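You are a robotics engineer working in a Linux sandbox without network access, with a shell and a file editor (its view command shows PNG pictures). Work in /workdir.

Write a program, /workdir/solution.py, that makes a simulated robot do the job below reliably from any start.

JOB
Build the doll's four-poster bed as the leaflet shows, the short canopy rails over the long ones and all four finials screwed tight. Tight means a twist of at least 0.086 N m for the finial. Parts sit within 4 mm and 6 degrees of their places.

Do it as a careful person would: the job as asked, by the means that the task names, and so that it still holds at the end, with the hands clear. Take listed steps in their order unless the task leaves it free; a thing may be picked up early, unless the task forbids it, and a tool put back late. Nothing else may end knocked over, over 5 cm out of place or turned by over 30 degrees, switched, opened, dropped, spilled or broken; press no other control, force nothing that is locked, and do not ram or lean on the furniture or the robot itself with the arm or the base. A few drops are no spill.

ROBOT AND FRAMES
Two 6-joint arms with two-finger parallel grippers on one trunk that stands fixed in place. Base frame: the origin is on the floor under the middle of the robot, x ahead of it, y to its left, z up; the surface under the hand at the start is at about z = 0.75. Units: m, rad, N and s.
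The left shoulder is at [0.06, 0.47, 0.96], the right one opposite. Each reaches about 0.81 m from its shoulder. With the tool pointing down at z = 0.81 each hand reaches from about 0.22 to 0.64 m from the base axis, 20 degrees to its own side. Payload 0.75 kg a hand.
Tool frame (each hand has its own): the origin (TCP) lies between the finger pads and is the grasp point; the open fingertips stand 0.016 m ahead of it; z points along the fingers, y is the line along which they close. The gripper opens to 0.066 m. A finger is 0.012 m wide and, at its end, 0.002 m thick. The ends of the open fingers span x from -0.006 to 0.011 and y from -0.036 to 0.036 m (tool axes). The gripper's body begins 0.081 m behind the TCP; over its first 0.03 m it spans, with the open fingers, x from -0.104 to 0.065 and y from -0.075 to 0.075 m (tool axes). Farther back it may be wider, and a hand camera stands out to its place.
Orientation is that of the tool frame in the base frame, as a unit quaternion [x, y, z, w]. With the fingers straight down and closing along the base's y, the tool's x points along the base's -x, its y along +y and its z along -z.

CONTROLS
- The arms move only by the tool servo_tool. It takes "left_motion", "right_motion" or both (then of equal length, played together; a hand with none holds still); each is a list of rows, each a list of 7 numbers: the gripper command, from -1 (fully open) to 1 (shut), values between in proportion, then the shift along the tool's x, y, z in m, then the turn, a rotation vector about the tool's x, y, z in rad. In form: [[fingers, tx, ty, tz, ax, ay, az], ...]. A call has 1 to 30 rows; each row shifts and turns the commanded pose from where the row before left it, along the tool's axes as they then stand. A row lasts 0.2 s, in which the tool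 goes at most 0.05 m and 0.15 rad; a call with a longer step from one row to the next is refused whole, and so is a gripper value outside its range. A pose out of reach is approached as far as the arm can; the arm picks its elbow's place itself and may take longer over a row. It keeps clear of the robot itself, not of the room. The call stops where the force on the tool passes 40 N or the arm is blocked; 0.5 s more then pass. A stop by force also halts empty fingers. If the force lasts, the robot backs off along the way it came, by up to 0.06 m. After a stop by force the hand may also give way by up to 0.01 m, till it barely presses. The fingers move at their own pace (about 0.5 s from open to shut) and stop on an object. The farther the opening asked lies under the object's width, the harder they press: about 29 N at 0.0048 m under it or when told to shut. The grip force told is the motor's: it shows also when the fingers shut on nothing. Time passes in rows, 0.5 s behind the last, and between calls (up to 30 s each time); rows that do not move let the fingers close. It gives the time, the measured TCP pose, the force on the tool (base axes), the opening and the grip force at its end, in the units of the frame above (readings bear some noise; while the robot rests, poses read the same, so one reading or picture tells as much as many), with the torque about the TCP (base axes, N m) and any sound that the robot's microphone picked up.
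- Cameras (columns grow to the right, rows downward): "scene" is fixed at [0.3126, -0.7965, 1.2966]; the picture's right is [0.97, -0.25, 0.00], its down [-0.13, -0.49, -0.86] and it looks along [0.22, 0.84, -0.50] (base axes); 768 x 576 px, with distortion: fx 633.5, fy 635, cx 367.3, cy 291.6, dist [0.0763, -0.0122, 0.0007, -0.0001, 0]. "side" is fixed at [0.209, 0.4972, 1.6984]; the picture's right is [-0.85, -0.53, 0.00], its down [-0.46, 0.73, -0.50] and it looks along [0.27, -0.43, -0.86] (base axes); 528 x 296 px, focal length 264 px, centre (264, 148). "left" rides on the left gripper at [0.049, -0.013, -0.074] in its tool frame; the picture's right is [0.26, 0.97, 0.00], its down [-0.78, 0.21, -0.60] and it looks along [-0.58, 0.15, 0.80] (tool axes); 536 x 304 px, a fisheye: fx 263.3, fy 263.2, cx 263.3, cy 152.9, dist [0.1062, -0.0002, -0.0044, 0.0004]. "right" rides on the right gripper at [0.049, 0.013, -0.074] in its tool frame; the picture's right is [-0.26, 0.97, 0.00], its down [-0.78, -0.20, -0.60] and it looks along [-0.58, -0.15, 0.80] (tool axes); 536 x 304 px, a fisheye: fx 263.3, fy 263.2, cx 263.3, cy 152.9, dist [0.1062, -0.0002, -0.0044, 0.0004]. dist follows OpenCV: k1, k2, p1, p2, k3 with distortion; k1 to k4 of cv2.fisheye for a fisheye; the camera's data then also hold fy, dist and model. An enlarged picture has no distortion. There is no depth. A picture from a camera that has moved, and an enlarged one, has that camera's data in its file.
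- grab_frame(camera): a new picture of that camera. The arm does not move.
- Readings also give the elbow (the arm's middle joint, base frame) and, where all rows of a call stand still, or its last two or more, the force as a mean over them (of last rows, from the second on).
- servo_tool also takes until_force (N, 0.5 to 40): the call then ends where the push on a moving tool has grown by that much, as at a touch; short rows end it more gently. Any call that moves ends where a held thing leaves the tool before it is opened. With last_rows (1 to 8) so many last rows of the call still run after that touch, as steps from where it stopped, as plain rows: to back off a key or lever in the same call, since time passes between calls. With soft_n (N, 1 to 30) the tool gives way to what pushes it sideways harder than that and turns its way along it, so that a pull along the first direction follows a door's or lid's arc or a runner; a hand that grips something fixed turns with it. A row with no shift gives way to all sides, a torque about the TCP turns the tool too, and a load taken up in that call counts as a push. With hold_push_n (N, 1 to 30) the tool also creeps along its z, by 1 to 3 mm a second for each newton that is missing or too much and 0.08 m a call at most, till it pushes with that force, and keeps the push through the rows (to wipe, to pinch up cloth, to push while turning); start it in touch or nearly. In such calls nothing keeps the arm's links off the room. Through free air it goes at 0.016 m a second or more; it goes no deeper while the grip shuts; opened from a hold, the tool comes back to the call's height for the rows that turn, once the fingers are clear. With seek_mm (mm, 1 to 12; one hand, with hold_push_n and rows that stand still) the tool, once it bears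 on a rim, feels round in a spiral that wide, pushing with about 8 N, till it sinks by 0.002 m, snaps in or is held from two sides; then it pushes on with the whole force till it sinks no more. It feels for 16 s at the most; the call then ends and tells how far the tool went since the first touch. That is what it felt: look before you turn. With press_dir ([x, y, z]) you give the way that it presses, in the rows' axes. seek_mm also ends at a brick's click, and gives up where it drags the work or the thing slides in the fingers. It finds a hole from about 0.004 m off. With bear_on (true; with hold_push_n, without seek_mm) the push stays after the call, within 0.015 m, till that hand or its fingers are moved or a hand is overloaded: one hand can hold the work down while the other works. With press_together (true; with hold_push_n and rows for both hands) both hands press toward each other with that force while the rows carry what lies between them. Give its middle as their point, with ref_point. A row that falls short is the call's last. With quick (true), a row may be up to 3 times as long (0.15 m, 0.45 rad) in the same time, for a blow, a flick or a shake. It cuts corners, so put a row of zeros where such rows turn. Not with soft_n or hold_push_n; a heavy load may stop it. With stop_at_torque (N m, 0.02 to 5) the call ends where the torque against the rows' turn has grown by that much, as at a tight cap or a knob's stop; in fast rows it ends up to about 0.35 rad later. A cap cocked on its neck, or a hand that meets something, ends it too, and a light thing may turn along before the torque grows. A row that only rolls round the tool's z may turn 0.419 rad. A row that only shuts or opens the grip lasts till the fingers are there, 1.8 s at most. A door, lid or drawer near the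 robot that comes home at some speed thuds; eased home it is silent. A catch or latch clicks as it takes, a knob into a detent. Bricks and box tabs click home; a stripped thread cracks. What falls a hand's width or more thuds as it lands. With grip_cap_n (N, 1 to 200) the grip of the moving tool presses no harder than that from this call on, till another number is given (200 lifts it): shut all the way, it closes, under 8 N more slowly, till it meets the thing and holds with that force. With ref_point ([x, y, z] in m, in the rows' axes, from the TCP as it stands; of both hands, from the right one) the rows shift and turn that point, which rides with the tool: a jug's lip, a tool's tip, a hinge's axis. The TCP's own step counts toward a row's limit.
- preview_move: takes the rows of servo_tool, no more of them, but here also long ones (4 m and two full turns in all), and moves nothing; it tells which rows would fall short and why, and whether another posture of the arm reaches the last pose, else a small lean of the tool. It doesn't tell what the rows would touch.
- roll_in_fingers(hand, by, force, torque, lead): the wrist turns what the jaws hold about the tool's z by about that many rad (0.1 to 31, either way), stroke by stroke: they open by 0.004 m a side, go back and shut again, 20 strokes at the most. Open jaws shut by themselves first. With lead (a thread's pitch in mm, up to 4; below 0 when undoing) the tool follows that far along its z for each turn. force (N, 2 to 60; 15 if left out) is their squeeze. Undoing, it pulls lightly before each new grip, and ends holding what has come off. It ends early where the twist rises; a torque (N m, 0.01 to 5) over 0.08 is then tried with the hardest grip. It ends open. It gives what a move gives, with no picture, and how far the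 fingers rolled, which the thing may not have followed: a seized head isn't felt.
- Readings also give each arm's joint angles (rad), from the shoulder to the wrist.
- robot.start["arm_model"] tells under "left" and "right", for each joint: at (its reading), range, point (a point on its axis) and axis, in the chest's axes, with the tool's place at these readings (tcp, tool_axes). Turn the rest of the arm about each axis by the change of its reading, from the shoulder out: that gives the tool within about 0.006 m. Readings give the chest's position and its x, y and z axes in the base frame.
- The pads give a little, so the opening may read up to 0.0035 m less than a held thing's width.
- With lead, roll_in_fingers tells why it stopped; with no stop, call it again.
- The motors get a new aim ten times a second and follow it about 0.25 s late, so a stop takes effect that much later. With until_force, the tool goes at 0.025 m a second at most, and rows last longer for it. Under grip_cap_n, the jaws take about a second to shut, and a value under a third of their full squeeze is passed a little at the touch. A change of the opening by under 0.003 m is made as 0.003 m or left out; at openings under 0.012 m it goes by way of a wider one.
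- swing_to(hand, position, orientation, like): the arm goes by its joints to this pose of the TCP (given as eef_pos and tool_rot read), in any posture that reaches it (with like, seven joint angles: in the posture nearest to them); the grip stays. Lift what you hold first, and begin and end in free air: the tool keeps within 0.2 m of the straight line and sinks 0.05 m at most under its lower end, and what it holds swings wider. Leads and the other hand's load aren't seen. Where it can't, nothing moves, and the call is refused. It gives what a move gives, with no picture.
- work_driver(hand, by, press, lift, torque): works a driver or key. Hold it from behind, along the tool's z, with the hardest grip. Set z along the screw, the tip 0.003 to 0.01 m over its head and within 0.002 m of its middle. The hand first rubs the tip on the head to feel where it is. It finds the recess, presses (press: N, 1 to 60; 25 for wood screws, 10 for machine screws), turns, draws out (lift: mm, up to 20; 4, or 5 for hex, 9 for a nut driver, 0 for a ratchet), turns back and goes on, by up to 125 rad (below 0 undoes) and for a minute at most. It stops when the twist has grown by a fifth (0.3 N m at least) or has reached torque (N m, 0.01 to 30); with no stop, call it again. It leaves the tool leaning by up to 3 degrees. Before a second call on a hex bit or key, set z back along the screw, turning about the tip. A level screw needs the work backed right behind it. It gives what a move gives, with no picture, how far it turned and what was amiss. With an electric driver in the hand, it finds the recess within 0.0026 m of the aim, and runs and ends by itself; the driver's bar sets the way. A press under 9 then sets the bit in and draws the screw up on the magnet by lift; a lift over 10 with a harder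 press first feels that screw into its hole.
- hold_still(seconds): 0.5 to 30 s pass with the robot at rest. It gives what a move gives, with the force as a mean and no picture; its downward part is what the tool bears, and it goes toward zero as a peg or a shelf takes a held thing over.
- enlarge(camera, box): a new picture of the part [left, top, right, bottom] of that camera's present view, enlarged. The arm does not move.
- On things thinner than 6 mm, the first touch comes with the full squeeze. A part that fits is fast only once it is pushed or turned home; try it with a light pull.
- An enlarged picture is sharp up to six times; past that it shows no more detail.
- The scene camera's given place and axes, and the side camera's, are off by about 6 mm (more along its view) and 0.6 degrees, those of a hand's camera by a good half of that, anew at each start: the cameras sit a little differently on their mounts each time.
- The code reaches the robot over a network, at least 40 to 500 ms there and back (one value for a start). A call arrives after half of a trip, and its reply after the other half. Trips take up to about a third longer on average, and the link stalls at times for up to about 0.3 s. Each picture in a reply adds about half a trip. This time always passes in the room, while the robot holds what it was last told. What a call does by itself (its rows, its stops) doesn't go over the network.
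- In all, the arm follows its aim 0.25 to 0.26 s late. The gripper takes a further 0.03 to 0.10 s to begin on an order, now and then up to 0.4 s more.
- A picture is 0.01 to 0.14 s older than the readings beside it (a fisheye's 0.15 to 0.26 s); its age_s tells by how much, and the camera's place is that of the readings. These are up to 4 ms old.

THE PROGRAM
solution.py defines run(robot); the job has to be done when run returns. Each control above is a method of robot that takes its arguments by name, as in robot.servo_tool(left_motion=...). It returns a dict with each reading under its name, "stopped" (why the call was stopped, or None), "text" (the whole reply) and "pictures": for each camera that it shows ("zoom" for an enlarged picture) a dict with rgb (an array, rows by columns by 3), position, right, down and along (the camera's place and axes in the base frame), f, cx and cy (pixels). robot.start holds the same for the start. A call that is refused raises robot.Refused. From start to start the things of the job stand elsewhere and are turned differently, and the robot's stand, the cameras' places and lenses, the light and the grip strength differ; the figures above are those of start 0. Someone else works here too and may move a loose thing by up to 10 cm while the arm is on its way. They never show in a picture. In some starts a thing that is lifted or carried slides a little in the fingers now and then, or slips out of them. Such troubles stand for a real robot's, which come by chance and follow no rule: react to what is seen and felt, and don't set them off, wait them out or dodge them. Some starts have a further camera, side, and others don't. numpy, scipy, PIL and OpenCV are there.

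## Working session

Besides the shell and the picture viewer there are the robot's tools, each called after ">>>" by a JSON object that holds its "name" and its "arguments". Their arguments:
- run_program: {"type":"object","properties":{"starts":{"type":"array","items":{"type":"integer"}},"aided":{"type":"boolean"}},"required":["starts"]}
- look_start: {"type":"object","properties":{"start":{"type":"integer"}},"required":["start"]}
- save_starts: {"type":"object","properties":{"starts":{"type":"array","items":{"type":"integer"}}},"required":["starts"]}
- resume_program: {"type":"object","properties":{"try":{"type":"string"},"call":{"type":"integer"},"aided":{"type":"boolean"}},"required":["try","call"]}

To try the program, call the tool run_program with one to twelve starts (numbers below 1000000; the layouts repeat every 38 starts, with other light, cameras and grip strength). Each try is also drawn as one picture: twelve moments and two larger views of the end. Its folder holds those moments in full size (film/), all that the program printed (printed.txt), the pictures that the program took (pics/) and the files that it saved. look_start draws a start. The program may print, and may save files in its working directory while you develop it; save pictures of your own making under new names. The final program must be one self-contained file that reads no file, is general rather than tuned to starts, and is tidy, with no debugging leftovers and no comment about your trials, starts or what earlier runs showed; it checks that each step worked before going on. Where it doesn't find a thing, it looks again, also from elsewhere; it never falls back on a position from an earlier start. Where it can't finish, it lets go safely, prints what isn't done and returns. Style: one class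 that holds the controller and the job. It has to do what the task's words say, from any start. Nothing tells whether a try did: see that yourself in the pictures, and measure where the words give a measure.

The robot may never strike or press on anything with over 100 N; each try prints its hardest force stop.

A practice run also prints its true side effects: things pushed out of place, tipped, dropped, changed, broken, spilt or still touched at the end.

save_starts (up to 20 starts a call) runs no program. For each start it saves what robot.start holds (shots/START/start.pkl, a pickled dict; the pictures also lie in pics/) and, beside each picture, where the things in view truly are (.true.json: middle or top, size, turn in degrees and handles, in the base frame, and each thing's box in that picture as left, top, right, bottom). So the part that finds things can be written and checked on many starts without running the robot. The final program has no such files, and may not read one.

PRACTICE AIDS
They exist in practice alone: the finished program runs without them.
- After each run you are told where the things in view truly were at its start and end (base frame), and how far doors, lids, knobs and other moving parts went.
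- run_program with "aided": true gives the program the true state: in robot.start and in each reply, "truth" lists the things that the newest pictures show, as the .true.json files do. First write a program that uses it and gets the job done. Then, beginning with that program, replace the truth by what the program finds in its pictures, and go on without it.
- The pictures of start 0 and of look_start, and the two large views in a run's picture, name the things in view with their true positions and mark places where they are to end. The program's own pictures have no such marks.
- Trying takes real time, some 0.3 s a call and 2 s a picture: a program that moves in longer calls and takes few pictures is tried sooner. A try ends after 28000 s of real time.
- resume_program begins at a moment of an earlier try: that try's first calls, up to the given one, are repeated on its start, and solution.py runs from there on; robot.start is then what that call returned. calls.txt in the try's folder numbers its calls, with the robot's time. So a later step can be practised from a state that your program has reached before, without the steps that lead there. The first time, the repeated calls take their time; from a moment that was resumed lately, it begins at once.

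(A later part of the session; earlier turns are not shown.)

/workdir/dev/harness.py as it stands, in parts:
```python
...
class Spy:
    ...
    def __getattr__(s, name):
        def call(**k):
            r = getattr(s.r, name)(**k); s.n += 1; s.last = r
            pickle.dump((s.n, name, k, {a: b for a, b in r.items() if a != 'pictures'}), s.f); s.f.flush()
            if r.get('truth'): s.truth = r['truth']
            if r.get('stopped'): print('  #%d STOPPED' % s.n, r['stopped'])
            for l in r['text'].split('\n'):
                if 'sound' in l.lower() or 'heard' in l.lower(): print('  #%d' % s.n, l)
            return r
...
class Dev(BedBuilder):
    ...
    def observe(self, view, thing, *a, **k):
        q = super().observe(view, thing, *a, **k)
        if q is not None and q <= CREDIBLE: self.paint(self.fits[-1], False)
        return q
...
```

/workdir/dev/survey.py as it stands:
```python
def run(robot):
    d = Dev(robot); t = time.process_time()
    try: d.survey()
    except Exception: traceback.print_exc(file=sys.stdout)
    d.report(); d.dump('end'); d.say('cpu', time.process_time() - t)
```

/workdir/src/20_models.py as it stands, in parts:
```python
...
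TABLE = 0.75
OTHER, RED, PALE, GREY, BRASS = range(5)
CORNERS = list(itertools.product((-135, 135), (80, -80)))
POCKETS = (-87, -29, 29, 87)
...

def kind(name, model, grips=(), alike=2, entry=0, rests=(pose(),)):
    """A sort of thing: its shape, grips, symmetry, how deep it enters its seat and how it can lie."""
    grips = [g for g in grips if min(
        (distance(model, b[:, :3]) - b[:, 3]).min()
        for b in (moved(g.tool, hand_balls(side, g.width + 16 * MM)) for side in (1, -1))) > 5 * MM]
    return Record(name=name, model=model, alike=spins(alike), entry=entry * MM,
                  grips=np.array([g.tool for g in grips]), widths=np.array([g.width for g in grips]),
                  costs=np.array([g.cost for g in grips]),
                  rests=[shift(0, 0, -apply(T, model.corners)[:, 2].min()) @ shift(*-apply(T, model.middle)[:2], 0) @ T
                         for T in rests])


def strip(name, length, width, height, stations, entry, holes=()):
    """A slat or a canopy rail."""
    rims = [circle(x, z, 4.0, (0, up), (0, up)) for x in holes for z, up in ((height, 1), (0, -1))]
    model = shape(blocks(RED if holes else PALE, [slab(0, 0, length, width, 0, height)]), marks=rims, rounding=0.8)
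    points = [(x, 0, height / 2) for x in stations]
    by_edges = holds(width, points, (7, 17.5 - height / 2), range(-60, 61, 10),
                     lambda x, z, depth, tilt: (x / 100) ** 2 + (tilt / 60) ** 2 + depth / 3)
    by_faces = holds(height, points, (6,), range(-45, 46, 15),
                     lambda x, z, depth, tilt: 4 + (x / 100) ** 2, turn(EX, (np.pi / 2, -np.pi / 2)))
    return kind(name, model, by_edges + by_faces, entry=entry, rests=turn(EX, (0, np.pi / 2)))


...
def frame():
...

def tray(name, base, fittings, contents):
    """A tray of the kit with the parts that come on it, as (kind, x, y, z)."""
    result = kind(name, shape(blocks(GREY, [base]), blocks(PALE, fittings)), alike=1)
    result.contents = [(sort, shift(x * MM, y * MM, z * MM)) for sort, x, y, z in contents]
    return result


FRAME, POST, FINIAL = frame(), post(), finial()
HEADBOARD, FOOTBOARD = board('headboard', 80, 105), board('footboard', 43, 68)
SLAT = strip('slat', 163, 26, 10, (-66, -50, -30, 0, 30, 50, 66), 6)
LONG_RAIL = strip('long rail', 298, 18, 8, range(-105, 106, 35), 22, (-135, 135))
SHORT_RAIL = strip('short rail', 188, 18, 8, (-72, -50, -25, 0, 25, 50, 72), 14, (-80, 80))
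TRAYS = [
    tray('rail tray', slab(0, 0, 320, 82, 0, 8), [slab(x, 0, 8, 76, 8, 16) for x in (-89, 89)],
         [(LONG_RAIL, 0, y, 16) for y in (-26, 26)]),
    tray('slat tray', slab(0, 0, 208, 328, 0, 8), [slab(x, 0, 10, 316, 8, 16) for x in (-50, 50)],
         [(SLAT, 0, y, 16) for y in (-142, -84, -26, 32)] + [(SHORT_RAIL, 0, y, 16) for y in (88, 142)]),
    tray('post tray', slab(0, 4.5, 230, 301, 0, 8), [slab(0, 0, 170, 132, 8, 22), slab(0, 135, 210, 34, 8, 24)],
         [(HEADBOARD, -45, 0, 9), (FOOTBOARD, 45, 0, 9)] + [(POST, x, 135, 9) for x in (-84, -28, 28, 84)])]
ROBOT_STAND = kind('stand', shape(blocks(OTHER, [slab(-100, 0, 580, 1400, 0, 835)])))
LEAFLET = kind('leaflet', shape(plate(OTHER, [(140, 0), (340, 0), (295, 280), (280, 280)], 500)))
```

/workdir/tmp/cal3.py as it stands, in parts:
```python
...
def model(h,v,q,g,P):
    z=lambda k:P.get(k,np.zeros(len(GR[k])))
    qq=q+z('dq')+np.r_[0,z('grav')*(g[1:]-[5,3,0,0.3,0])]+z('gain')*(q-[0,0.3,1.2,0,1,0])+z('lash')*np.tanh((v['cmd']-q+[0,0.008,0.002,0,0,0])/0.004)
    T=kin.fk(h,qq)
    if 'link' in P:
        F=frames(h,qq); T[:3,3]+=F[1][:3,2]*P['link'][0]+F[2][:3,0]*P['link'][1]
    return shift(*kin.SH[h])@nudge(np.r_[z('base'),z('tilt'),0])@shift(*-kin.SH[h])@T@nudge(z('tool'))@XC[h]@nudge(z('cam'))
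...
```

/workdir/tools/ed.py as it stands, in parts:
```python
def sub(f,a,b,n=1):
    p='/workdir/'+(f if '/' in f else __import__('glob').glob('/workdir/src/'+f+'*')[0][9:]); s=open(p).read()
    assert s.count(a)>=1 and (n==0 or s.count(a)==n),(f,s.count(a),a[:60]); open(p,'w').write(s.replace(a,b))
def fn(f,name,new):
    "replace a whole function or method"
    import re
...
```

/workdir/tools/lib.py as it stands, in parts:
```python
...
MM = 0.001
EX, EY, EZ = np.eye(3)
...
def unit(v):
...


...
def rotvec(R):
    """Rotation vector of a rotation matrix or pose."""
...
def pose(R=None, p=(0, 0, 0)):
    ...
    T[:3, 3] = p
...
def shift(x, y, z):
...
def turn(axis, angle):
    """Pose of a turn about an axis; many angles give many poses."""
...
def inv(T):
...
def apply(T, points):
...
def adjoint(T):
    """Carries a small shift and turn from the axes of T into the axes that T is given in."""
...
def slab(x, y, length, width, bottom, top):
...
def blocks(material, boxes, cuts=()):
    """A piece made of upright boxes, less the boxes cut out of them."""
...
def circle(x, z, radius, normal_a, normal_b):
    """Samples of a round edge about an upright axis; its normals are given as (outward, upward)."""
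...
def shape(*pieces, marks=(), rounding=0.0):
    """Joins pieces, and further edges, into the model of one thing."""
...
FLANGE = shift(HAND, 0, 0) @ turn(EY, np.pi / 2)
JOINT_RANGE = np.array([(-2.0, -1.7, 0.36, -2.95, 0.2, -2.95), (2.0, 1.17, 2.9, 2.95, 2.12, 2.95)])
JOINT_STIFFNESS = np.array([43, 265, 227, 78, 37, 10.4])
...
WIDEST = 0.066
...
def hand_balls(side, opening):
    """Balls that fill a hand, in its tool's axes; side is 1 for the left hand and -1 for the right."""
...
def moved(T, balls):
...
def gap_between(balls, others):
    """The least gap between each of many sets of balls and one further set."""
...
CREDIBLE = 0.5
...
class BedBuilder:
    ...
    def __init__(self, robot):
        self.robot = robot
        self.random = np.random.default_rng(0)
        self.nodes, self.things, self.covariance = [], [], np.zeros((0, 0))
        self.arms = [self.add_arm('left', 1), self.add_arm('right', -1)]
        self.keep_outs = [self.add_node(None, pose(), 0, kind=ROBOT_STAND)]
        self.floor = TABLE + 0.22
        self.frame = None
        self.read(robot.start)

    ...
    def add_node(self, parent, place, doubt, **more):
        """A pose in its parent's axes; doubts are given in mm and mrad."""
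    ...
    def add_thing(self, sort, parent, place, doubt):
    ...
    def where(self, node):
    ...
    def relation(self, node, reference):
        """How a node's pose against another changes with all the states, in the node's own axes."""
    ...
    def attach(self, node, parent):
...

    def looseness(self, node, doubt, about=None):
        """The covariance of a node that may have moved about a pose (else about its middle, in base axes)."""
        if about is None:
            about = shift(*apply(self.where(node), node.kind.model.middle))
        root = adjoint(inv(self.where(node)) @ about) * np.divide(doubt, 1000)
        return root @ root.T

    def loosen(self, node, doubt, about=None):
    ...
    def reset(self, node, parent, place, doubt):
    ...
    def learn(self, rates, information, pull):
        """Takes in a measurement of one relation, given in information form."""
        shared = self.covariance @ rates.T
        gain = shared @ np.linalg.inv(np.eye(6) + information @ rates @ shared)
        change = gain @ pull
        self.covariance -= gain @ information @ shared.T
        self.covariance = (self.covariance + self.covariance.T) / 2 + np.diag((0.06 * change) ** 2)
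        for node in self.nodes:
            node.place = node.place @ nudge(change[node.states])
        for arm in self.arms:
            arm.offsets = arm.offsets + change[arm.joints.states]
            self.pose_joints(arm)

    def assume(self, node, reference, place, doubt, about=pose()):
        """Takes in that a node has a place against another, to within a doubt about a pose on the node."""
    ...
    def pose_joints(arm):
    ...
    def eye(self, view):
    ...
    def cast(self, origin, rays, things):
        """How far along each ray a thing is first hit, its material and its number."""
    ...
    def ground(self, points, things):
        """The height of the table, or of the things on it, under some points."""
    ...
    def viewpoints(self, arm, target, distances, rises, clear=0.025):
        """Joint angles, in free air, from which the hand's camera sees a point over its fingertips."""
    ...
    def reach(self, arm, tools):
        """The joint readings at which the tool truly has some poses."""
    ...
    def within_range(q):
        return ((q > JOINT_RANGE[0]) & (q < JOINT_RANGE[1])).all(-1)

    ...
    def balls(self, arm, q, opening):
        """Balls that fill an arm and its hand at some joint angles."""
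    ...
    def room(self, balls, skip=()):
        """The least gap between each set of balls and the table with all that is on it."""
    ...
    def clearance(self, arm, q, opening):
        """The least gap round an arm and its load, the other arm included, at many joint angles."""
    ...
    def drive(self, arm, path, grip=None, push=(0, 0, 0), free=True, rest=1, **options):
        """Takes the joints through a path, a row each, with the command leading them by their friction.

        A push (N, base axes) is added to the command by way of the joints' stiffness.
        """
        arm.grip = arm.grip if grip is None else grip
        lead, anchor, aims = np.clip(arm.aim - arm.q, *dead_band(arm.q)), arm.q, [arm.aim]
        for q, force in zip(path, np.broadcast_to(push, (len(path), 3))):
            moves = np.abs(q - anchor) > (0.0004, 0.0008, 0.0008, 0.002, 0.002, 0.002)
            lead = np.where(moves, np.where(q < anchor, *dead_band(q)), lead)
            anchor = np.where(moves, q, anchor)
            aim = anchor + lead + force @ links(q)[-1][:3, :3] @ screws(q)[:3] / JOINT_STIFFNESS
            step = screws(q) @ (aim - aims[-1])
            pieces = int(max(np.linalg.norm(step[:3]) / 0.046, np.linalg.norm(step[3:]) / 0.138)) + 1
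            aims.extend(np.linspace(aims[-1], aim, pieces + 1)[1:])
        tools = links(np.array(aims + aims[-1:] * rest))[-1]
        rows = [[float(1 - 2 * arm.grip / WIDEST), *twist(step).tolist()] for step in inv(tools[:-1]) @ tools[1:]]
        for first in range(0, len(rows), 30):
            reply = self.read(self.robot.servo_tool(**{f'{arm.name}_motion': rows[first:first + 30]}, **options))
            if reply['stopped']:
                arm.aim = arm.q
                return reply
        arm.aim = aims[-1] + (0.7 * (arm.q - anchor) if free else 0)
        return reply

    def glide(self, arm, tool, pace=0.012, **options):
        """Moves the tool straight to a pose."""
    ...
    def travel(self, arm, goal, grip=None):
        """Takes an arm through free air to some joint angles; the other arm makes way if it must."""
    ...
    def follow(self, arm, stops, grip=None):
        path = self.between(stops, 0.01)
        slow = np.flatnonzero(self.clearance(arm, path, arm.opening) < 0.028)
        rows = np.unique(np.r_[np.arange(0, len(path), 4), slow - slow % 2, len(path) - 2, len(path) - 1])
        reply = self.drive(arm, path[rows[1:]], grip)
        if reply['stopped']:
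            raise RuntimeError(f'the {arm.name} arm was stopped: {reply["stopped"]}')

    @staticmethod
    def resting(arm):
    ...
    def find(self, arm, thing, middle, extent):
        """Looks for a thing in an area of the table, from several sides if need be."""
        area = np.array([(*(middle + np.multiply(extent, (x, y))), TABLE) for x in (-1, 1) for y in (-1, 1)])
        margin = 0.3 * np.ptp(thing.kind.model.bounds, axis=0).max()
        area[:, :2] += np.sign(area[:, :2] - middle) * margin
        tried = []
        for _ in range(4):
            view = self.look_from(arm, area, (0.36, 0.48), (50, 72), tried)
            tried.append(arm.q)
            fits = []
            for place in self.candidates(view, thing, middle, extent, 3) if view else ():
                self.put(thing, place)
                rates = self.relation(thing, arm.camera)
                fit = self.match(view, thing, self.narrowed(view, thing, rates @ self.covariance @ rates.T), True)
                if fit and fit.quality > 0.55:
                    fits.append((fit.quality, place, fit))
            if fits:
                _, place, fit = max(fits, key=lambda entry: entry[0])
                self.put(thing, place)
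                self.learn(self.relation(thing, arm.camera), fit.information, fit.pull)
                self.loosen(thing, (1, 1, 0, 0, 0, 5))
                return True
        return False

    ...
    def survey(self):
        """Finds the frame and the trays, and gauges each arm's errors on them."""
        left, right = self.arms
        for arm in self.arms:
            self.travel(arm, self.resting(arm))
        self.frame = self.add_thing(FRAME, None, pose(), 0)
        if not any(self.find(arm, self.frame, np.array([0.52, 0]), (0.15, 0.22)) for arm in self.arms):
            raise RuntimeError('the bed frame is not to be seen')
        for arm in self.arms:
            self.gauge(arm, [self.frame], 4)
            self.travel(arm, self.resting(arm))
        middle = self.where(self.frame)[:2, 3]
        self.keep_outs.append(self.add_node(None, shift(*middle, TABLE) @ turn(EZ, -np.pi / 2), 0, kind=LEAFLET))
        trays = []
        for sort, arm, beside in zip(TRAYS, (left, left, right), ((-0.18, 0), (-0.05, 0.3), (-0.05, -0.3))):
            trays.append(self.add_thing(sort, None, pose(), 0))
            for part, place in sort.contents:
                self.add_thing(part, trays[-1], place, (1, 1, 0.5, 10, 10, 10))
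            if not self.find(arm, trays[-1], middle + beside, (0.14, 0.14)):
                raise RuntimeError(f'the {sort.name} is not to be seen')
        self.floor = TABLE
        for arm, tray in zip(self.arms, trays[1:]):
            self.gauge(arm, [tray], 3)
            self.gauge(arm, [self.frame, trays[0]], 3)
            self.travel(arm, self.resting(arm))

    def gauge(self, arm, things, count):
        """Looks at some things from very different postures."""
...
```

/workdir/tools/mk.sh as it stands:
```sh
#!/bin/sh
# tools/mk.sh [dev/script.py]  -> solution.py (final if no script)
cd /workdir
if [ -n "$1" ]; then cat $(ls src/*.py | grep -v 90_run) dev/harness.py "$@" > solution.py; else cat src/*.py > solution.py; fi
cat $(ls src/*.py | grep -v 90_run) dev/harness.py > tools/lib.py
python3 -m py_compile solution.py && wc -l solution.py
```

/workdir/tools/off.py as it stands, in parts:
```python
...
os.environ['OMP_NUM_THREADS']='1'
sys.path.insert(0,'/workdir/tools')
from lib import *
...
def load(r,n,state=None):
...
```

```bash
cd /workdir && python3 - <<'E'
import sys; sys.path.insert(0,'tools')
from ed import *
sub('20',"circle(x, z, 4.0,","circle(x, z, 3.45,")
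fn('20','tray','''
def tray(name, base, fittings, contents):
    """A tray of the kit with the parts that come on it, as (kind, x, y, z); only its upper edges show well."""
    pieces = [blocks(GREY, [base]), blocks(PALE, fittings)]
    for piece in pieces:
        piece.edges = [e for e in piece.edges if e[0, 8] + e[0, 11] > 0]
    result = kind(name, shape(*pieces, rounding=1), alike=1)
    result.contents = [(sort, shift(x * MM, y * MM, z * MM)) for sort, x, y, z in contents]
    return result
''')
sub('20',"slab(0, 0, 320, 82, 0, 8), [slab(x, 0, 8, 76, 8, 16) for x in (-89, 89)]","slab(0, 0, 322, 84, 0, 8), [slab(x, 0, 10, 76, 8, 16) for x in (-90, 90)]")
sub('20',"slab(0, 0, 208, 328, 0, 8)","slab(0, 0, 210, 330, 0, 8)")
sub('20',"slab(0, 135, 210, 34, 8, 24)","slab(0, 135, 210, 34, 8, 26)")
sub('20',"def kind(name, model, grips=(), alike=2, entry=0, rests=(pose(),)):","def kind(name, model, grips=(), alike=2, entry=0, ends=(0,), rests=(pose(),)):")
sub('20','''symmetry, how deep it enters its seat and how it can lie."""''','''symmetry, how deep its ends enter their seat and how it can lie."""''')
sub('20',"entry=entry * MM,","entry=entry * MM, ends=np.outer(ends, EX) * MM,")
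sub('20',"entry=entry, rests=","entry=entry, ends=holes or (-76, 76), rests=")
sub('20',"ROBOT_STAND = kind('stand', shape(blocks(OTHER, [slab(-100, 0, 580, 1400, 0, 835)])))","""ROBOT_STAND = kind('stand', shape(blocks(OTHER, [slab(-100, 0, 580, 1400, 0, 835)]
                                         + [slab(20, y, 290, 220, 835, 990) for y in (-470, 470)])))""")
sub('15',"(2.0, 1.17, 2.9, 2.95, 2.12, 2.95)","(2.0, 1.17, 2.5, 2.95, 2.1, 2.95)")
sub('50',"        return ((q > JOINT_RANGE[0]) & (q < JOINT_RANGE[1])).all(-1)","""        folded = q[..., 2] + 0.5 * q[..., 4] * np.cos(q[..., 3]) > 3.05
        return ((q > JOINT_RANGE[0]) & (q < JOINT_RANGE[1])).all(-1) & ~folded""")
sub('50',"""            if reply['stopped']:
                arm.aim = arm.q
                return reply
""","""            if reply['stopped'] or 'out of reach' in reply['text']:
                arm.aim = arm.q
                raise RuntimeError(f'the {arm.name} arm fell short: {reply["stopped"] or "out of reach"}')
""")
sub('50',"""        reply = self.drive(arm, path[rows[1:]], grip)
        if reply['stopped']:
            raise RuntimeError(f'the {arm.name} arm was stopped: {reply["stopped"]}')
""","""        self.drive(arm, path[rows[1:]], grip)
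""")
sub('60',"fit.quality > 0.55","fit.quality > 0.45")
sub('dev/harness.py',"if 'sound' in l.lower() or 'heard' in l.lower(): print('  #%d' % s.n, l)","if not l.startswith(('left_', 'right_', 'chest', 'clock')) and 'joints allow' not in l and name != 'enlarge': print('#%d' % s.n, 'TEXT', l[:300], file=open('log.txt', 'a'))")
E
cat > src/70_planning.py <<'E'

    # ------------------------------------------------------------ choosing grips

    def awkwardness(self, q):
        """The cost of a posture: stretched, with a straight wrist or near a joint's end."""
        cost = (4 * np.maximum(0, 0.7 - q[..., 2]) + 4 * np.maximum(0, 0.5 - q[..., 4])
                + 8 * np.maximum(0, q - JOINT_RANGE[1] + 0.15).sum(-1) + 8 * np.maximum(0, JOINT_RANGE[0] + 0.15 - q).sum(-1)
                + 0.06 * (q[..., 3] ** 2 + q[..., 5] ** 2))
        return np.where(self.within_range(q), cost, np.inf)

    def grip_costs(self, arm, part, tools, widths, margin=0.001):
        """What it costs to take a part up, or set it down, with each of many poses of the tool."""
        q = self.reach(arm, np.array([tools, tools @ BACK, shift(0, 0, part.kind.entry + HOVER) @ tools]))
        cost = self.awkwardness(q).max(0) + np.where(np.ptp(q, axis=0).max(-1) < 0.8, 0, np.inf)
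        cost[tools[..., 2, 3] - 0.1 * tools[..., 2, 2] < TABLE + 0.04] = np.inf
        usable = np.isfinite(cost)
        if usable.any():
            _, first, same = np.unique(q[0][usable].round(3), axis=0, return_index=True, return_inverse=True)
            opening = np.broadcast_to(widths, cost.shape)[usable][first] + PLAY
            gap = self.room(self.balls(arm, q[:2, usable][:, first], opening), [part]).min(0)[same.ravel()]
            cost[usable] += np.where(gap > margin, np.maximum(0, 0.006 - gap) / 0.002, np.inf)
        return cost

    def meeting(self, part, giver, given, taken):
        """The cheapest way to hand a part over in the air: its cost, both grips' numbers and the part's pose."""
        taker = self.other(giver)
        costs = given.costs[:, None] + taken.costs
        costs[np.linalg.norm(given.grips[:, None, :3, 3] - taken.grips[:, :3, 3], axis=2) < 0.024] = np.inf
        pairs = []
        for a, b in zip(*np.unravel_index(np.argsort(costs, None)[:min(np.isfinite(costs).sum(), 6000)], costs.shape)):
            gap = gap_between(moved(given.grips[a], hand_balls(giver.side, given.widths[a] + PLAY)),
                              moved(taken.grips[b], hand_balls(taker.side, taken.widths[b] + 2 * PLAY)))
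            if gap > 0.006:
                pairs.append((a, b, costs[a, b] + max(0, 0.014 - gap) / 0.005))
                if len(pairs) == 60:
                    break
        if not pairs:
            return None
        a, b, costs = map(np.array, zip(*pairs))
        places = np.tile(pose(), (700, 1, 1))
        places[:, :3, :3] = Rotation.random(len(places), self.random).as_matrix()
        places[:, :3, 3] = self.random.uniform((0.3, -0.08, 0.95), (0.52, 0.08, 1.18), (len(places), 3))
        places = places @ shift(*-part.kind.model.middle)
        sides = ((giver, places[:, None] @ given.grips[a]), (taker, places[:, None] @ taken.grips[b]))
        costs = costs + sum(self.awkwardness(self.reach(arm, tools)) for arm, tools in sides)
        for i, k in zip(*np.unravel_index(np.argsort(costs, None)[:min(np.isfinite(costs).sum(), 200)], costs.shape)):
            q = np.array([self.reach(arm, tools[i, k] @ np.array([pose(), BACK, BACK @ BACK])) for arm, tools in sides])
            first, second = self.balls(giver, q[0], 0.03), self.balls(taker, q[1], 0.03)
            everything = np.r_[np.vstack(first), np.vstack(second), moved(places[i], part.kind.model.balls)]
            if (self.within_range(q).all() and np.ptp(q, axis=1).max() < 0.8 and self.room(everything, [part]) > 0.028
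                    and min(gap_between(first[1:], second[0]).min(), gap_between(second[1:], first[0]).min()) > 0.01):
                return Record(cost=costs[i, k] + 3, given=a[k], taken=b[k], place=places[i], taker=taker)
        return None

    def relay(self, part, giver, given, wanted):
        """The cheapest way to set a part down on a tray, from where a hand can take it with a wanted grip."""
        sort, count = part.kind, 400
        spots = np.vstack([apply(self.where(tray), self.random.uniform(*tray.kind.model.bounds, (120, 3)))
                           for tray in self.trays])
        patch = (spots[:, None] + 0.011 * np.mgrid[-2:3, -2:3, 0:1].reshape(3, -1).T).reshape(-1, 3)
        heights = self.ground(patch, [thing for thing in self.things if thing is not part]).reshape(len(spots), -1)
        spots[:, 2] = heights.max(1)
        spots = spots[(np.ptp(heights, axis=1) < MM) & (spots[:, 2] > TABLE + 4 * MM)]
        places = (turn(EZ, self.random.uniform(0, 2 * np.pi, count)) @ self.random.choice(sort.rests, count))
        places[:, :3, 3] += self.random.choice(spots, count)
        onward = np.full(count, np.inf)
        for arm, taken in zip(self.arms, wanted):
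            k = np.flatnonzero(np.isfinite(taken.costs))
            i, k = np.nonzero((np.abs(taken.grips[k, 1, 1]) > 0.99) & np.ones((count, 1), bool)), k
            i, k = i[0], k[i[1]]
            np.minimum.at(onward, i, taken.costs[k] + self.grip_costs(arm, part, places[i] @ taken.grips[k],
                                                                      taken.widths[k], 0.0015))
        places, onward = places[np.argsort(onward)[:60]], np.sort(onward)[:60]
        a = np.argsort(given.costs)[:8]
        places = places[:, None] @ sort.alike
        tools = places[:, :, None] @ given.grips[a]
        level = np.abs(tools[..., 2, 1]) < 0.15
        costs = np.full(level.shape, np.inf)
        costs[level] = self.grip_costs(giver, part, tools[level], given.widths[0], 0)
        costs += onward[:, None, None] + given.costs[a]
        i, j, k = np.unravel_index(costs.argmin(), costs.shape)
        return Record(cost=costs[i, j, k] + 5, given=a[k], place=places[i, j], taker=None)

    def wanted_grips(self, part, seats):
        """For each arm, what it costs to put a part into one of some seats with each grip."""
        sort, tools = part.kind, (self.where(self.frame) @ seats)[:, None] @ part.kind.grips
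        return [Record(grips=sort.grips, widths=sort.widths,
                       costs=sort.costs + self.grip_costs(arm, part, tools, sort.widths, 0.002).min(0))
                for arm in self.arms]

    def plan(self, part, wanted):
        """The cheapest way to get a part into a wanted grip: which arm takes it how, and how it is passed on."""
        sort, holder, plans = part.kind, self.holder(part), []
        for arm, own, others in zip(self.arms, wanted, wanted[::-1]):
            if holder is arm:
                given = Record(grips=inv(part.place)[None], widths=np.array([arm.opening + 2 * MM]), costs=np.zeros(1))
            elif holder is None:
                costs = self.grip_costs(arm, part, self.where(part) @ sort.grips, sort.widths)
                given = Record(grips=sort.grips, widths=sort.widths, costs=costs + 0.4 * sort.costs)
                plans.append(Record(cost=(costs + own.costs).min(), given=(costs + own.costs).argmin(), arm=arm))
            else:
                continue
            if given.costs.min() + min(own.costs.min(), others.costs.min()) + 3 < min([p.cost for p in plans] + [np.inf]):
                way = self.relay(part, arm, given, wanted) if sort is FINIAL else self.meeting(part, arm, given, others)
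                plans += [Record(arm=arm, **vars(way))] if way else []
        return min(plans, key=lambda plan: plan.cost, default=Record(cost=np.inf))
E
cat > src/75_handling.py <<'E'

    # ------------------------------------------------------------ handling parts

    def inspect(self, arm, point, things, radius=0.05):
        """Takes a picture round a point and fits some things in it; gives how well each one fits."""
        view = self.photograph(arm, point + radius * np.r_[np.eye(3), -np.eye(3)])
        return [self.observe(view, thing, self.looseness(thing, (5, 5, 5, 90, 90, 90) if len(thing.kind.grips)
                                                         else (6, 6, 0, 0, 0, 40))) for thing in things]

    def set_fingers(self, arm, opening):
        self.drive(arm, [], opening, free=False, rest=2)

    def clasp(self, arm, part, width):
        """Shuts the fingers on a part, which comes to lie squarely between them."""
        self.set_fingers(arm, 0)
        if not -0.005 < arm.opening - width < 0.004:
            self.set_fingers(arm, width + PLAY)
            self.glide(arm, self.where(arm.tool) @ BACK)
            raise RuntimeError(f'the fingers did not get hold of the {part.kind.name}')

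    def take_over(self, arm, part, grip):
        self.attach(part, arm.tool)
        arm.load = part
        self.loosen(part, (1, 1, 1, 30, 30, 30), self.where(arm.tool))
        self.assume(part, arm.tool, inv(grip), (99, 0.4, 99, 25, 999, 25), grip)

    def let_go(self, arm, parent):
        part, arm.load = arm.load, None
        self.attach(part, parent)
        self.set_fingers(arm, arm.opening + PLAY + 2 * MM)
        self.glide(arm, self.where(arm.tool) @ BACK)
        self.loosen(part, (1, 1, 1, 15, 15, 15))

    def close_in(self, arm, part, grip, width):
        """Brings the open fingers round a part from just behind it."""
        self.glide(arm, self.where(part) @ grip @ shift(0, 0, -0.03), grip=width + PLAY, rest=0)
        for _ in range(3):
            self.glide(arm, self.where(part) @ grip, pace=0.008)
            if np.linalg.norm((inv(self.where(arm.tool)) @ self.where(part) @ grip)[:3, 3]) < 1.5 * MM:
                break
        self.clasp(arm, part, width)

    def pick(self, arm, part, number):
        grip, width, expected = part.kind.grips[number], part.kind.widths[number], self.where(part)
        start = self.reach(arm, expected @ grip @ BACK)
        self.travel(arm, start, WIDEST if self.clearance(arm, start, WIDEST) > 0.006 else width + PLAY)
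        self.loosen(part, (1, 1, 0.3, 3, 3, 10))
        quality, = self.inspect(arm, (expected @ grip)[:3, 3], [part])
        if quality is not None and quality < CREDIBLE:
            raise RuntimeError(f'the {part.kind.name} is not where it was')
        self.close_in(arm, part, grip, width)
        self.take_over(arm, part, grip)
        self.glide(arm, shift(0, 0, part.kind.entry + HOVER + 0.008) @ self.where(arm.tool), pace=0.006)
        self.inspect(arm, self.where(arm.tool)[:3, 3], [part])

    def hand_over(self, giver, taker, part, number, place):
        grip, width = part.kind.grips[number], part.kind.widths[number]
        self.travel(giver, self.reach(giver, place @ inv(part.place)))
        start = self.reach(taker, self.where(part) @ grip @ BACK)
        self.travel(taker, start, WIDEST if self.clearance(taker, start, WIDEST) > 0.008 else width + 2 * PLAY)
        self.inspect(taker, (self.where(part) @ grip)[:3, 3], [part])
        self.close_in(taker, part, grip, width)
        self.let_go(giver, None)
        self.take_over(taker, part, grip)
        for arm in (giver, taker):
            self.inspect(arm, apply(self.where(part), part.kind.model.middle), [part], 0.07)
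        self.glide(giver, self.where(giver.tool) @ BACK, pace=0.025, rest=0)

    def set_down(self, arm, part, place):
        self.travel(arm, self.reach(arm, shift(0, 0, HOVER + 0.005) @ place @ inv(part.place)))
        self.glide(arm, shift(0, 0, -MM) @ place @ inv(part.place), pace=0.004, free=False)
        self.let_go(arm, None)

    def fetch(self, parts, seats):
        """Gets one of some parts into a hand so that it can go into a seat; gives the arm and that seat."""
        wanted = self.wanted_grips(parts[0], seats)
        for _ in range(6):
            arm = next(filter(None, map(self.holder, parts)), None)
            if arm:
                parts = [arm.load]
                tools = self.where(self.frame) @ seats @ inv(arm.load.place)
                costs = self.grip_costs(arm, arm.load, tools, arm.opening, -MM)
                if np.isfinite(costs.min()):
                    return arm, seats[costs.argmin()]
            plan, part = min(((self.plan(part, wanted), part) for part in parts), key=lambda entry: entry[0].cost)
            if not np.isfinite(plan.cost):
                break
            if arm is None:
                self.pick(plan.arm, part, plan.given)
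            elif plan.taker:
                self.hand_over(arm, plan.taker, part, plan.taken, plan.place)
            else:
                self.set_down(arm, part, plan.place)
        raise RuntimeError(f'no grip brings the {parts[0].kind.name} to its place')

    def watch(self, arm, points, doubt):
        """Takes a hand where its camera best clears up a doubt (3 by 3) about the level position of some points."""
        q, eyes = self.viewpoints(arm, points.mean(0), (0.16, 0.4), (12, 65))
        other = self.other(arm)
        in_the_way, cost = self.balls(other, other.q, other.opening), 0.03 * np.abs(q - arm.q).max(1)
        for point in points:
            sight, away = unit(eyes - point), np.linalg.norm(eyes - point, axis=1)
            hidden = gap_between(np.pad(np.linspace(point, eyes, 25, axis=1), ((0, 0), (0, 0), (0, 1)))[:, 3:], in_the_way) < 0.008
            hidden |= self.cast(point, eyes - point, [t for t in self.things + self.keep_outs if t is not other.load])[0] < 1
            gained = (np.eye(3) - sight[:, :, None] * sight[:, None]) / (0.6 * MM * away[:, None, None]) ** 2
            left = np.linalg.inv(np.linalg.inv(doubt) + gained)
            cost += np.sqrt(left[:, 0, 0] + left[:, 1, 1]) / MM + hidden
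        self.travel(arm, q[cost.argmin()], WIDEST)

    def offset(self, part, seat):
        """Where a part's ends are against their seat, in the frame's axes."""
        return apply(inv(self.where(self.frame)) @ self.where(part), part.kind.ends) - apply(seat, part.kind.ends)

    def doubt_of_ends(self, part):
        rates = self.relation(part, self.frame)
        rates = [self.where(part)[:3, :3] @ adjoint(shift(*-end))[:3] @ rates for end in part.kind.ends]
        return np.mean([r @ self.covariance @ r.T for r in rates], 0)

    def sight(self, arms, part):
        """Looks at a part's ends and at the bed round them."""
        for arm, end in itertools.product(arms, part.kind.ends):
            point = apply(self.where(part), end)
            x, y, z = apply(inv(self.where(arm.camera)), point)
            if abs(x) < z and -1.2 * z < y < 0.6 * z:
                self.inspect(arm, point, [self.frame, part])

    def insert(self, arm, seat):
        part, helper = arm.load, self.other(arm)
        entry = part.kind.entry

        def tool(height):
            return self.where(self.frame) @ shift(0, 0, height) @ seat @ inv(part.place)

        self.travel(arm, self.reach(arm, tool(entry + HOVER)))
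        self.loosen(self.frame, (0.5, 0.5, 0, 0, 0, 3))
        self.sight([arm], part)
        self.watch(helper, apply(self.where(self.frame) @ shift(0, 0, entry + 0.006) @ seat, part.kind.ends), self.doubt_of_ends(part))
        self.sight([helper], part)
        for _ in range(4):
            self.glide(arm, tool(entry + 0.005), pace=0.004)
            self.sight([helper, arm], part)
            self.say('above', self.offset(part, seat) * 1e3, np.sqrt(np.diag(self.doubt_of_ends(part))) * 1e4)
            self.glide(arm, tool(entry - 0.005), pace=0.002, free=False)
            self.say('down', self.offset(part, seat) * 1e3)
            if self.offset(part, seat)[:, 2].max() < entry - 0.002:
                break
            self.sight([helper], part)
            self.say('stuck', self.offset(part, seat) * 1e3)
            self.glide(arm, tool(entry + 0.012), pace=0.004)
        self.glide(arm, tool(-0.003), pace=0.003, free=False)
        self.say('home', self.offset(part, seat) * 1e3)
        self.sight([helper], part)
        self.say('seen', self.offset(part, seat) * 1e3)
        self.let_go(arm, self.frame)
        self.sight([helper, arm], part)
        self.say('left', self.offset(part, seat) * 1e3, rotvec(inv(seat) @ part.place) * 1e3)
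E
cat > src/80_job.py <<'E'

    # ------------------------------------------------------------ the job

    def install(self, sort, seat):
        parts = [thing for thing in self.things if thing.kind is sort and thing.parent is not self.frame]
        self.insert(*self.fetch(parts, seat @ sort.alike))

    def build(self):
        self.survey()
        for sort, seat in STEPS:
            self.install(sort, seat)
E
cat >> src/20_models.py <<'E'

# The leaflet's steps, as (kind, seat). The frame's x points to the foot end, its y away from the robot.
STEPS = [(sort, shift(x * MM, y * MM, z * MM) @ turn(EZ, np.radians(yaw))) for sort, x, y, z, yaw in (
    [(SLAT, x, 0, 50, 90) for x in POCKETS]
    + [(HEADBOARD, -135, 0, 43, 0), (FOOTBOARD, 135, 0, 43, 0)]
    + [(POST, x, y, 45, 0) for x, y in CORNERS]
    + [(LONG_RAIL, 0, y, 212, 0) for y in (80, -80)]
    + [(SHORT_RAIL, x, 0, 220, 90) for x in (-135, 135)]
    + [(FINIAL, x, y, 228, 0) for x, y in CORNERS])]

BACK = shift(0, 0, -0.045)  # where the tool waits before it closes in on a part
HOVER = 0.015  # how far a carried part stays over its seat
PLAY = 0.012  # how much wider than a part the fingers open
E
python3 - <<'E'
import sys; sys.path.insert(0,'/workdir/tools')
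from ed import *
sub('60',"""        for arm in self.arms:
            self.gauge(arm, [self.frame], 4)""","""        if self.frame.place[0, 1] < 0:
            self.reframe(self.frame, turn(EZ, np.pi))
        for arm in self.arms:
            self.gauge(arm, [self.frame], 4)""")
sub('60',"        trays = []\n","        trays = self.trays\n")
sub('30',"        self.frame = None\n","        self.frame, self.trays = None, []\n")
sub('30',"    def looseness(",'''    def reframe(self, node, change):
        """Describes a symmetrical thing by other axes."""
        carry = adjoint(inv(change))
        self.covariance[node.states] = carry @ self.covariance[node.states]
        self.covariance[:, node.states] = self.covariance[:, node.states] @ carry.T
        node.place = node.place @ change

    def looseness(''')
E
cat > tools/dry.py <<'E'
# kinematic dry run of the planner on the known layouts: dry.py start...
import sys; sys.path.insert(0,'/workdir/tools')
from off import *
import json
class Fake:
    def __init__(s,st): s.start=st; s.calls=0; s.rows=0
class Dry(BedBuilder):
    def say(s,*a): pass
    def drive(s,arm,path,grip=None,**k):
        s.robot.calls+=1; s.robot.rows+=len(path)
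        if grip is not None: arm.grip=arm.opening=grip
        if len(path):
            if not ((np.array(path)>JOINT_RANGE[0]-0.09)&(np.array(path)<JOINT_RANGE[1]+0.09)).all() and s.frame: s.out.append('RANGE!')
            arm.q=arm.aim=np.array(path[-1]); s.pose_joints(arm)
    def clasp(s,arm,part,width): arm.opening=width-0.001
    def inspect(s,arm,point,things,radius=0): return [0.9]*len(things)
    def photograph(s,*a): return None
    def pick(s,arm,part,n): s.out.append('pick %s%s'%(arm.name[0],desc(part.kind,n))); super().pick(arm,part,n)
    def hand_over(s,g,t,part,n,place): s.out.append('over %s%s'%(t.name[0],desc(part.kind,n))); super().hand_over(g,t,part,n,place)
    def set_down(s,arm,part,place): s.out.append('down %s up%.0f'%((place[:2,3]*100).round(),place[2,2])); super().set_down(arm,part,place); s.reset(part,None,place,1)
    def insert(s,arm,seat):
        part=arm.load; tool=lambda h: s.where(s.frame)@shift(0,0,h)@seat@inv(part.place)
        s.travel(arm,s.reach(arm,tool(part.kind.entry+HOVER)))
        s.watch(s.other(arm),apply(s.where(s.frame)@shift(0,0,part.kind.entry+.006)@seat,part.kind.ends),np.eye(3)*1e-7)
        s.glide(arm,tool(0)); s.out.append('q2 %.2f q4 %.2f'%(arm.q[2],arm.q[4])); s.let_go(arm,s.frame)
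def desc(k,n):
    g=k.grips[n]; p=apply(g,[.003,0,0])*1e3; return '(%d,%d,%d t%d w%d)'%(*p.round(),round(np.degrees(np.arccos(-g[2,2]))),k.widths[n]*1e3)
def world(s,F=None):
    st=pickle.load(open(f'/workdir/shots/{s}/start.pkl','rb')); best={}
    for f in glob.glob(f'/workdir/shots/{s}/pics/*.true.json'):
        j=json.load(open(f)); j=j if isinstance(j,list) else j.get('things',j)
        for name in {t['name'] for t in j}:
            L=[t for t in j if t['name']==name]
            if len(L)>len(best.get(name,[])): best[name]=L
    d=Dry(Fake(st)); d.floor=TABLE; d.out=[]
    P=lambda t: shift(*t['centre'][:2],TABLE)@turn(EZ,np.radians(-abs(t['yaw']) if t['yaw']<0 else t['yaw']-180))
    d.frame=d.add_thing(FRAME,None,P(best['doll bed frame'][0]),0.1)
    d.keep_outs.append(d.add_node(None,shift(*d.frame.place[:3,3])@turn(EZ,-np.pi/2),0,kind=LEAFLET))
    for sort,name in zip(TRAYS,('long canopy rail','bed slat','doll bed headboard')):
        c=sort.contents[0][1][:2,3]; t=d.add_thing(sort,None,P(min(best[name],key=lambda t:t['centre'][0]))@shift(*-c,0),0.1); d.trays.append(t)
        for k,p in sort.contents: d.add_thing(k,t,p,0.1)
    r=np.random.default_rng(s); n=0
    while n<4:
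        p=apply(t.place,[r.uniform(-.15,.15),r.uniform(-.17,-.06),0]); g=d.ground(p+0.016*np.mgrid[-1:2,-1:2,0:1].reshape(3,-1).T,d.things)
        if np.ptp(g)<1e-3 and g[0]<.76: d.add_thing(FINIAL,None,shift(*p[:2],g[0])@turn(EZ,r.uniform(0,7))@FINIAL.rests[r.random()<.7],0.1); n+=1
    for a in d.arms: a.q=a.aim=d.resting(a); d.pose_joints(a)
    return d
if __name__=='__main__':
  verbose='-v' in sys.argv
  for s in [int(a) for a in sys.argv[1:] if a!='-v']:
    d=world(s); T=time.process_time(); tot=[]
    for k,(sort,seat) in enumerate(STEPS):
        d.out=[]; t=time.process_time(); bad=False
        try: d.insert(*d.fetch([x for x in d.things if x.kind is sort and x.parent is not d.frame],seat@sort.alike))
        except RuntimeError as e:
            d.out.append('FAIL %s'%e); part=([a.load for a in d.arms if a.load]+[x for x in d.things if x.kind is sort and x.parent is not d.frame])[0]; d.reset(part,d.frame,seat,.1)
            for a in d.arms: a.load=None; a.q=d.resting(a); d.pose_joints(a)
        tot+=d.out
        if verbose or any('FAIL' in o or '!' in o for o in d.out): print(' ',s,k,sort.name,*d.out,'%.1fs'%(time.process_time()-t))
    print(s,d.frame.place[:2,3]*1e3,'calls',d.robot.calls,'rows',d.robot.rows,'overs',sum(o[:4]=='over' for o in tot),'downs',sum(o[:4]=='down' for o in tot),'cpu %.0f'%(time.process_time()-T),flush=True)
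E
tools/mk.sh dev/survey.py; python3 tools/dry.py 0 -v
```

```text
1453 solution.py
  0 0 slat pick l(4,0,10 t40 w26) q2 1.63 q4 0.51 0.4s
  0 1 slat pick l(4,0,10 t40 w26) q2 1.42 q4 0.63 0.4s
  0 2 slat FAIL no grip brings the slat to its place 0.2s
  0 3 slat pick l(4,0,17 t20 w26) over r(-58,0,15 t40 w26) q2 1.28 q4 0.88 0.5s
  0 4 headboard pick r(0,-22,84 t60 w8) over l(0,22,84 t15 w8) q2 1.44 q4 0.95 0.6s
  0 5 footboard pick r(0,-22,47 t15 w8) q2 1.10 q4 1.09 0.2s
  0 6 post pick r(0,0,72 t50 w19) over l(0,0,160 t35 w17) q2 1.15 q4 0.88 1.9s
  0 7 post pick r(0,0,160 t20 w17) over l(0,0,72 t65 w19) q2 2.17 q4 0.84 1.0s
  0 8 post pick r(0,0,72 t35 w19) FAIL no grip brings the post to its place 0.1s
  0 9 post pick r(0,0,72 t35 w19) q2 1.62 q4 0.70 0.2s
  0 10 long rail pick r(40,0,17 t20 w18) over l(-35,-6,4 t90 w8) q2 1.39 q4 0.94 1.1s
  0 11 long rail pick l(-5,0,17 t20 w18) q2 1.06 q4 1.31 0.4s
  0 12 short rail pick l(-25,0,11 t0 w18) q2 0.91 q4 1.61 0.2s
  0 13 short rail FAIL no grip brings the short rail to its place 0.0s
  0 14 finial pick r(-10,0,11 t78 w21) FAIL no grip brings the finial to its place 2.1s
  0 15 finial pick r(-8,0,14 t55 w21) down [33.  4.] up1 pick l(0,0,19 t0 w21) q2 1.20 q4 1.52 3.3s
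  0 16 finial pick r(1,6,17 t35 w21) q2 0.86 q4 1.07 0.6s
  0 17 finial pick r(-3,1,18 t15 w21) q2 0.96 q4 1.52 0.3s
0 [512.  51.] calls 180 rows 1695 overs 5 downs 1 cpu 13
```

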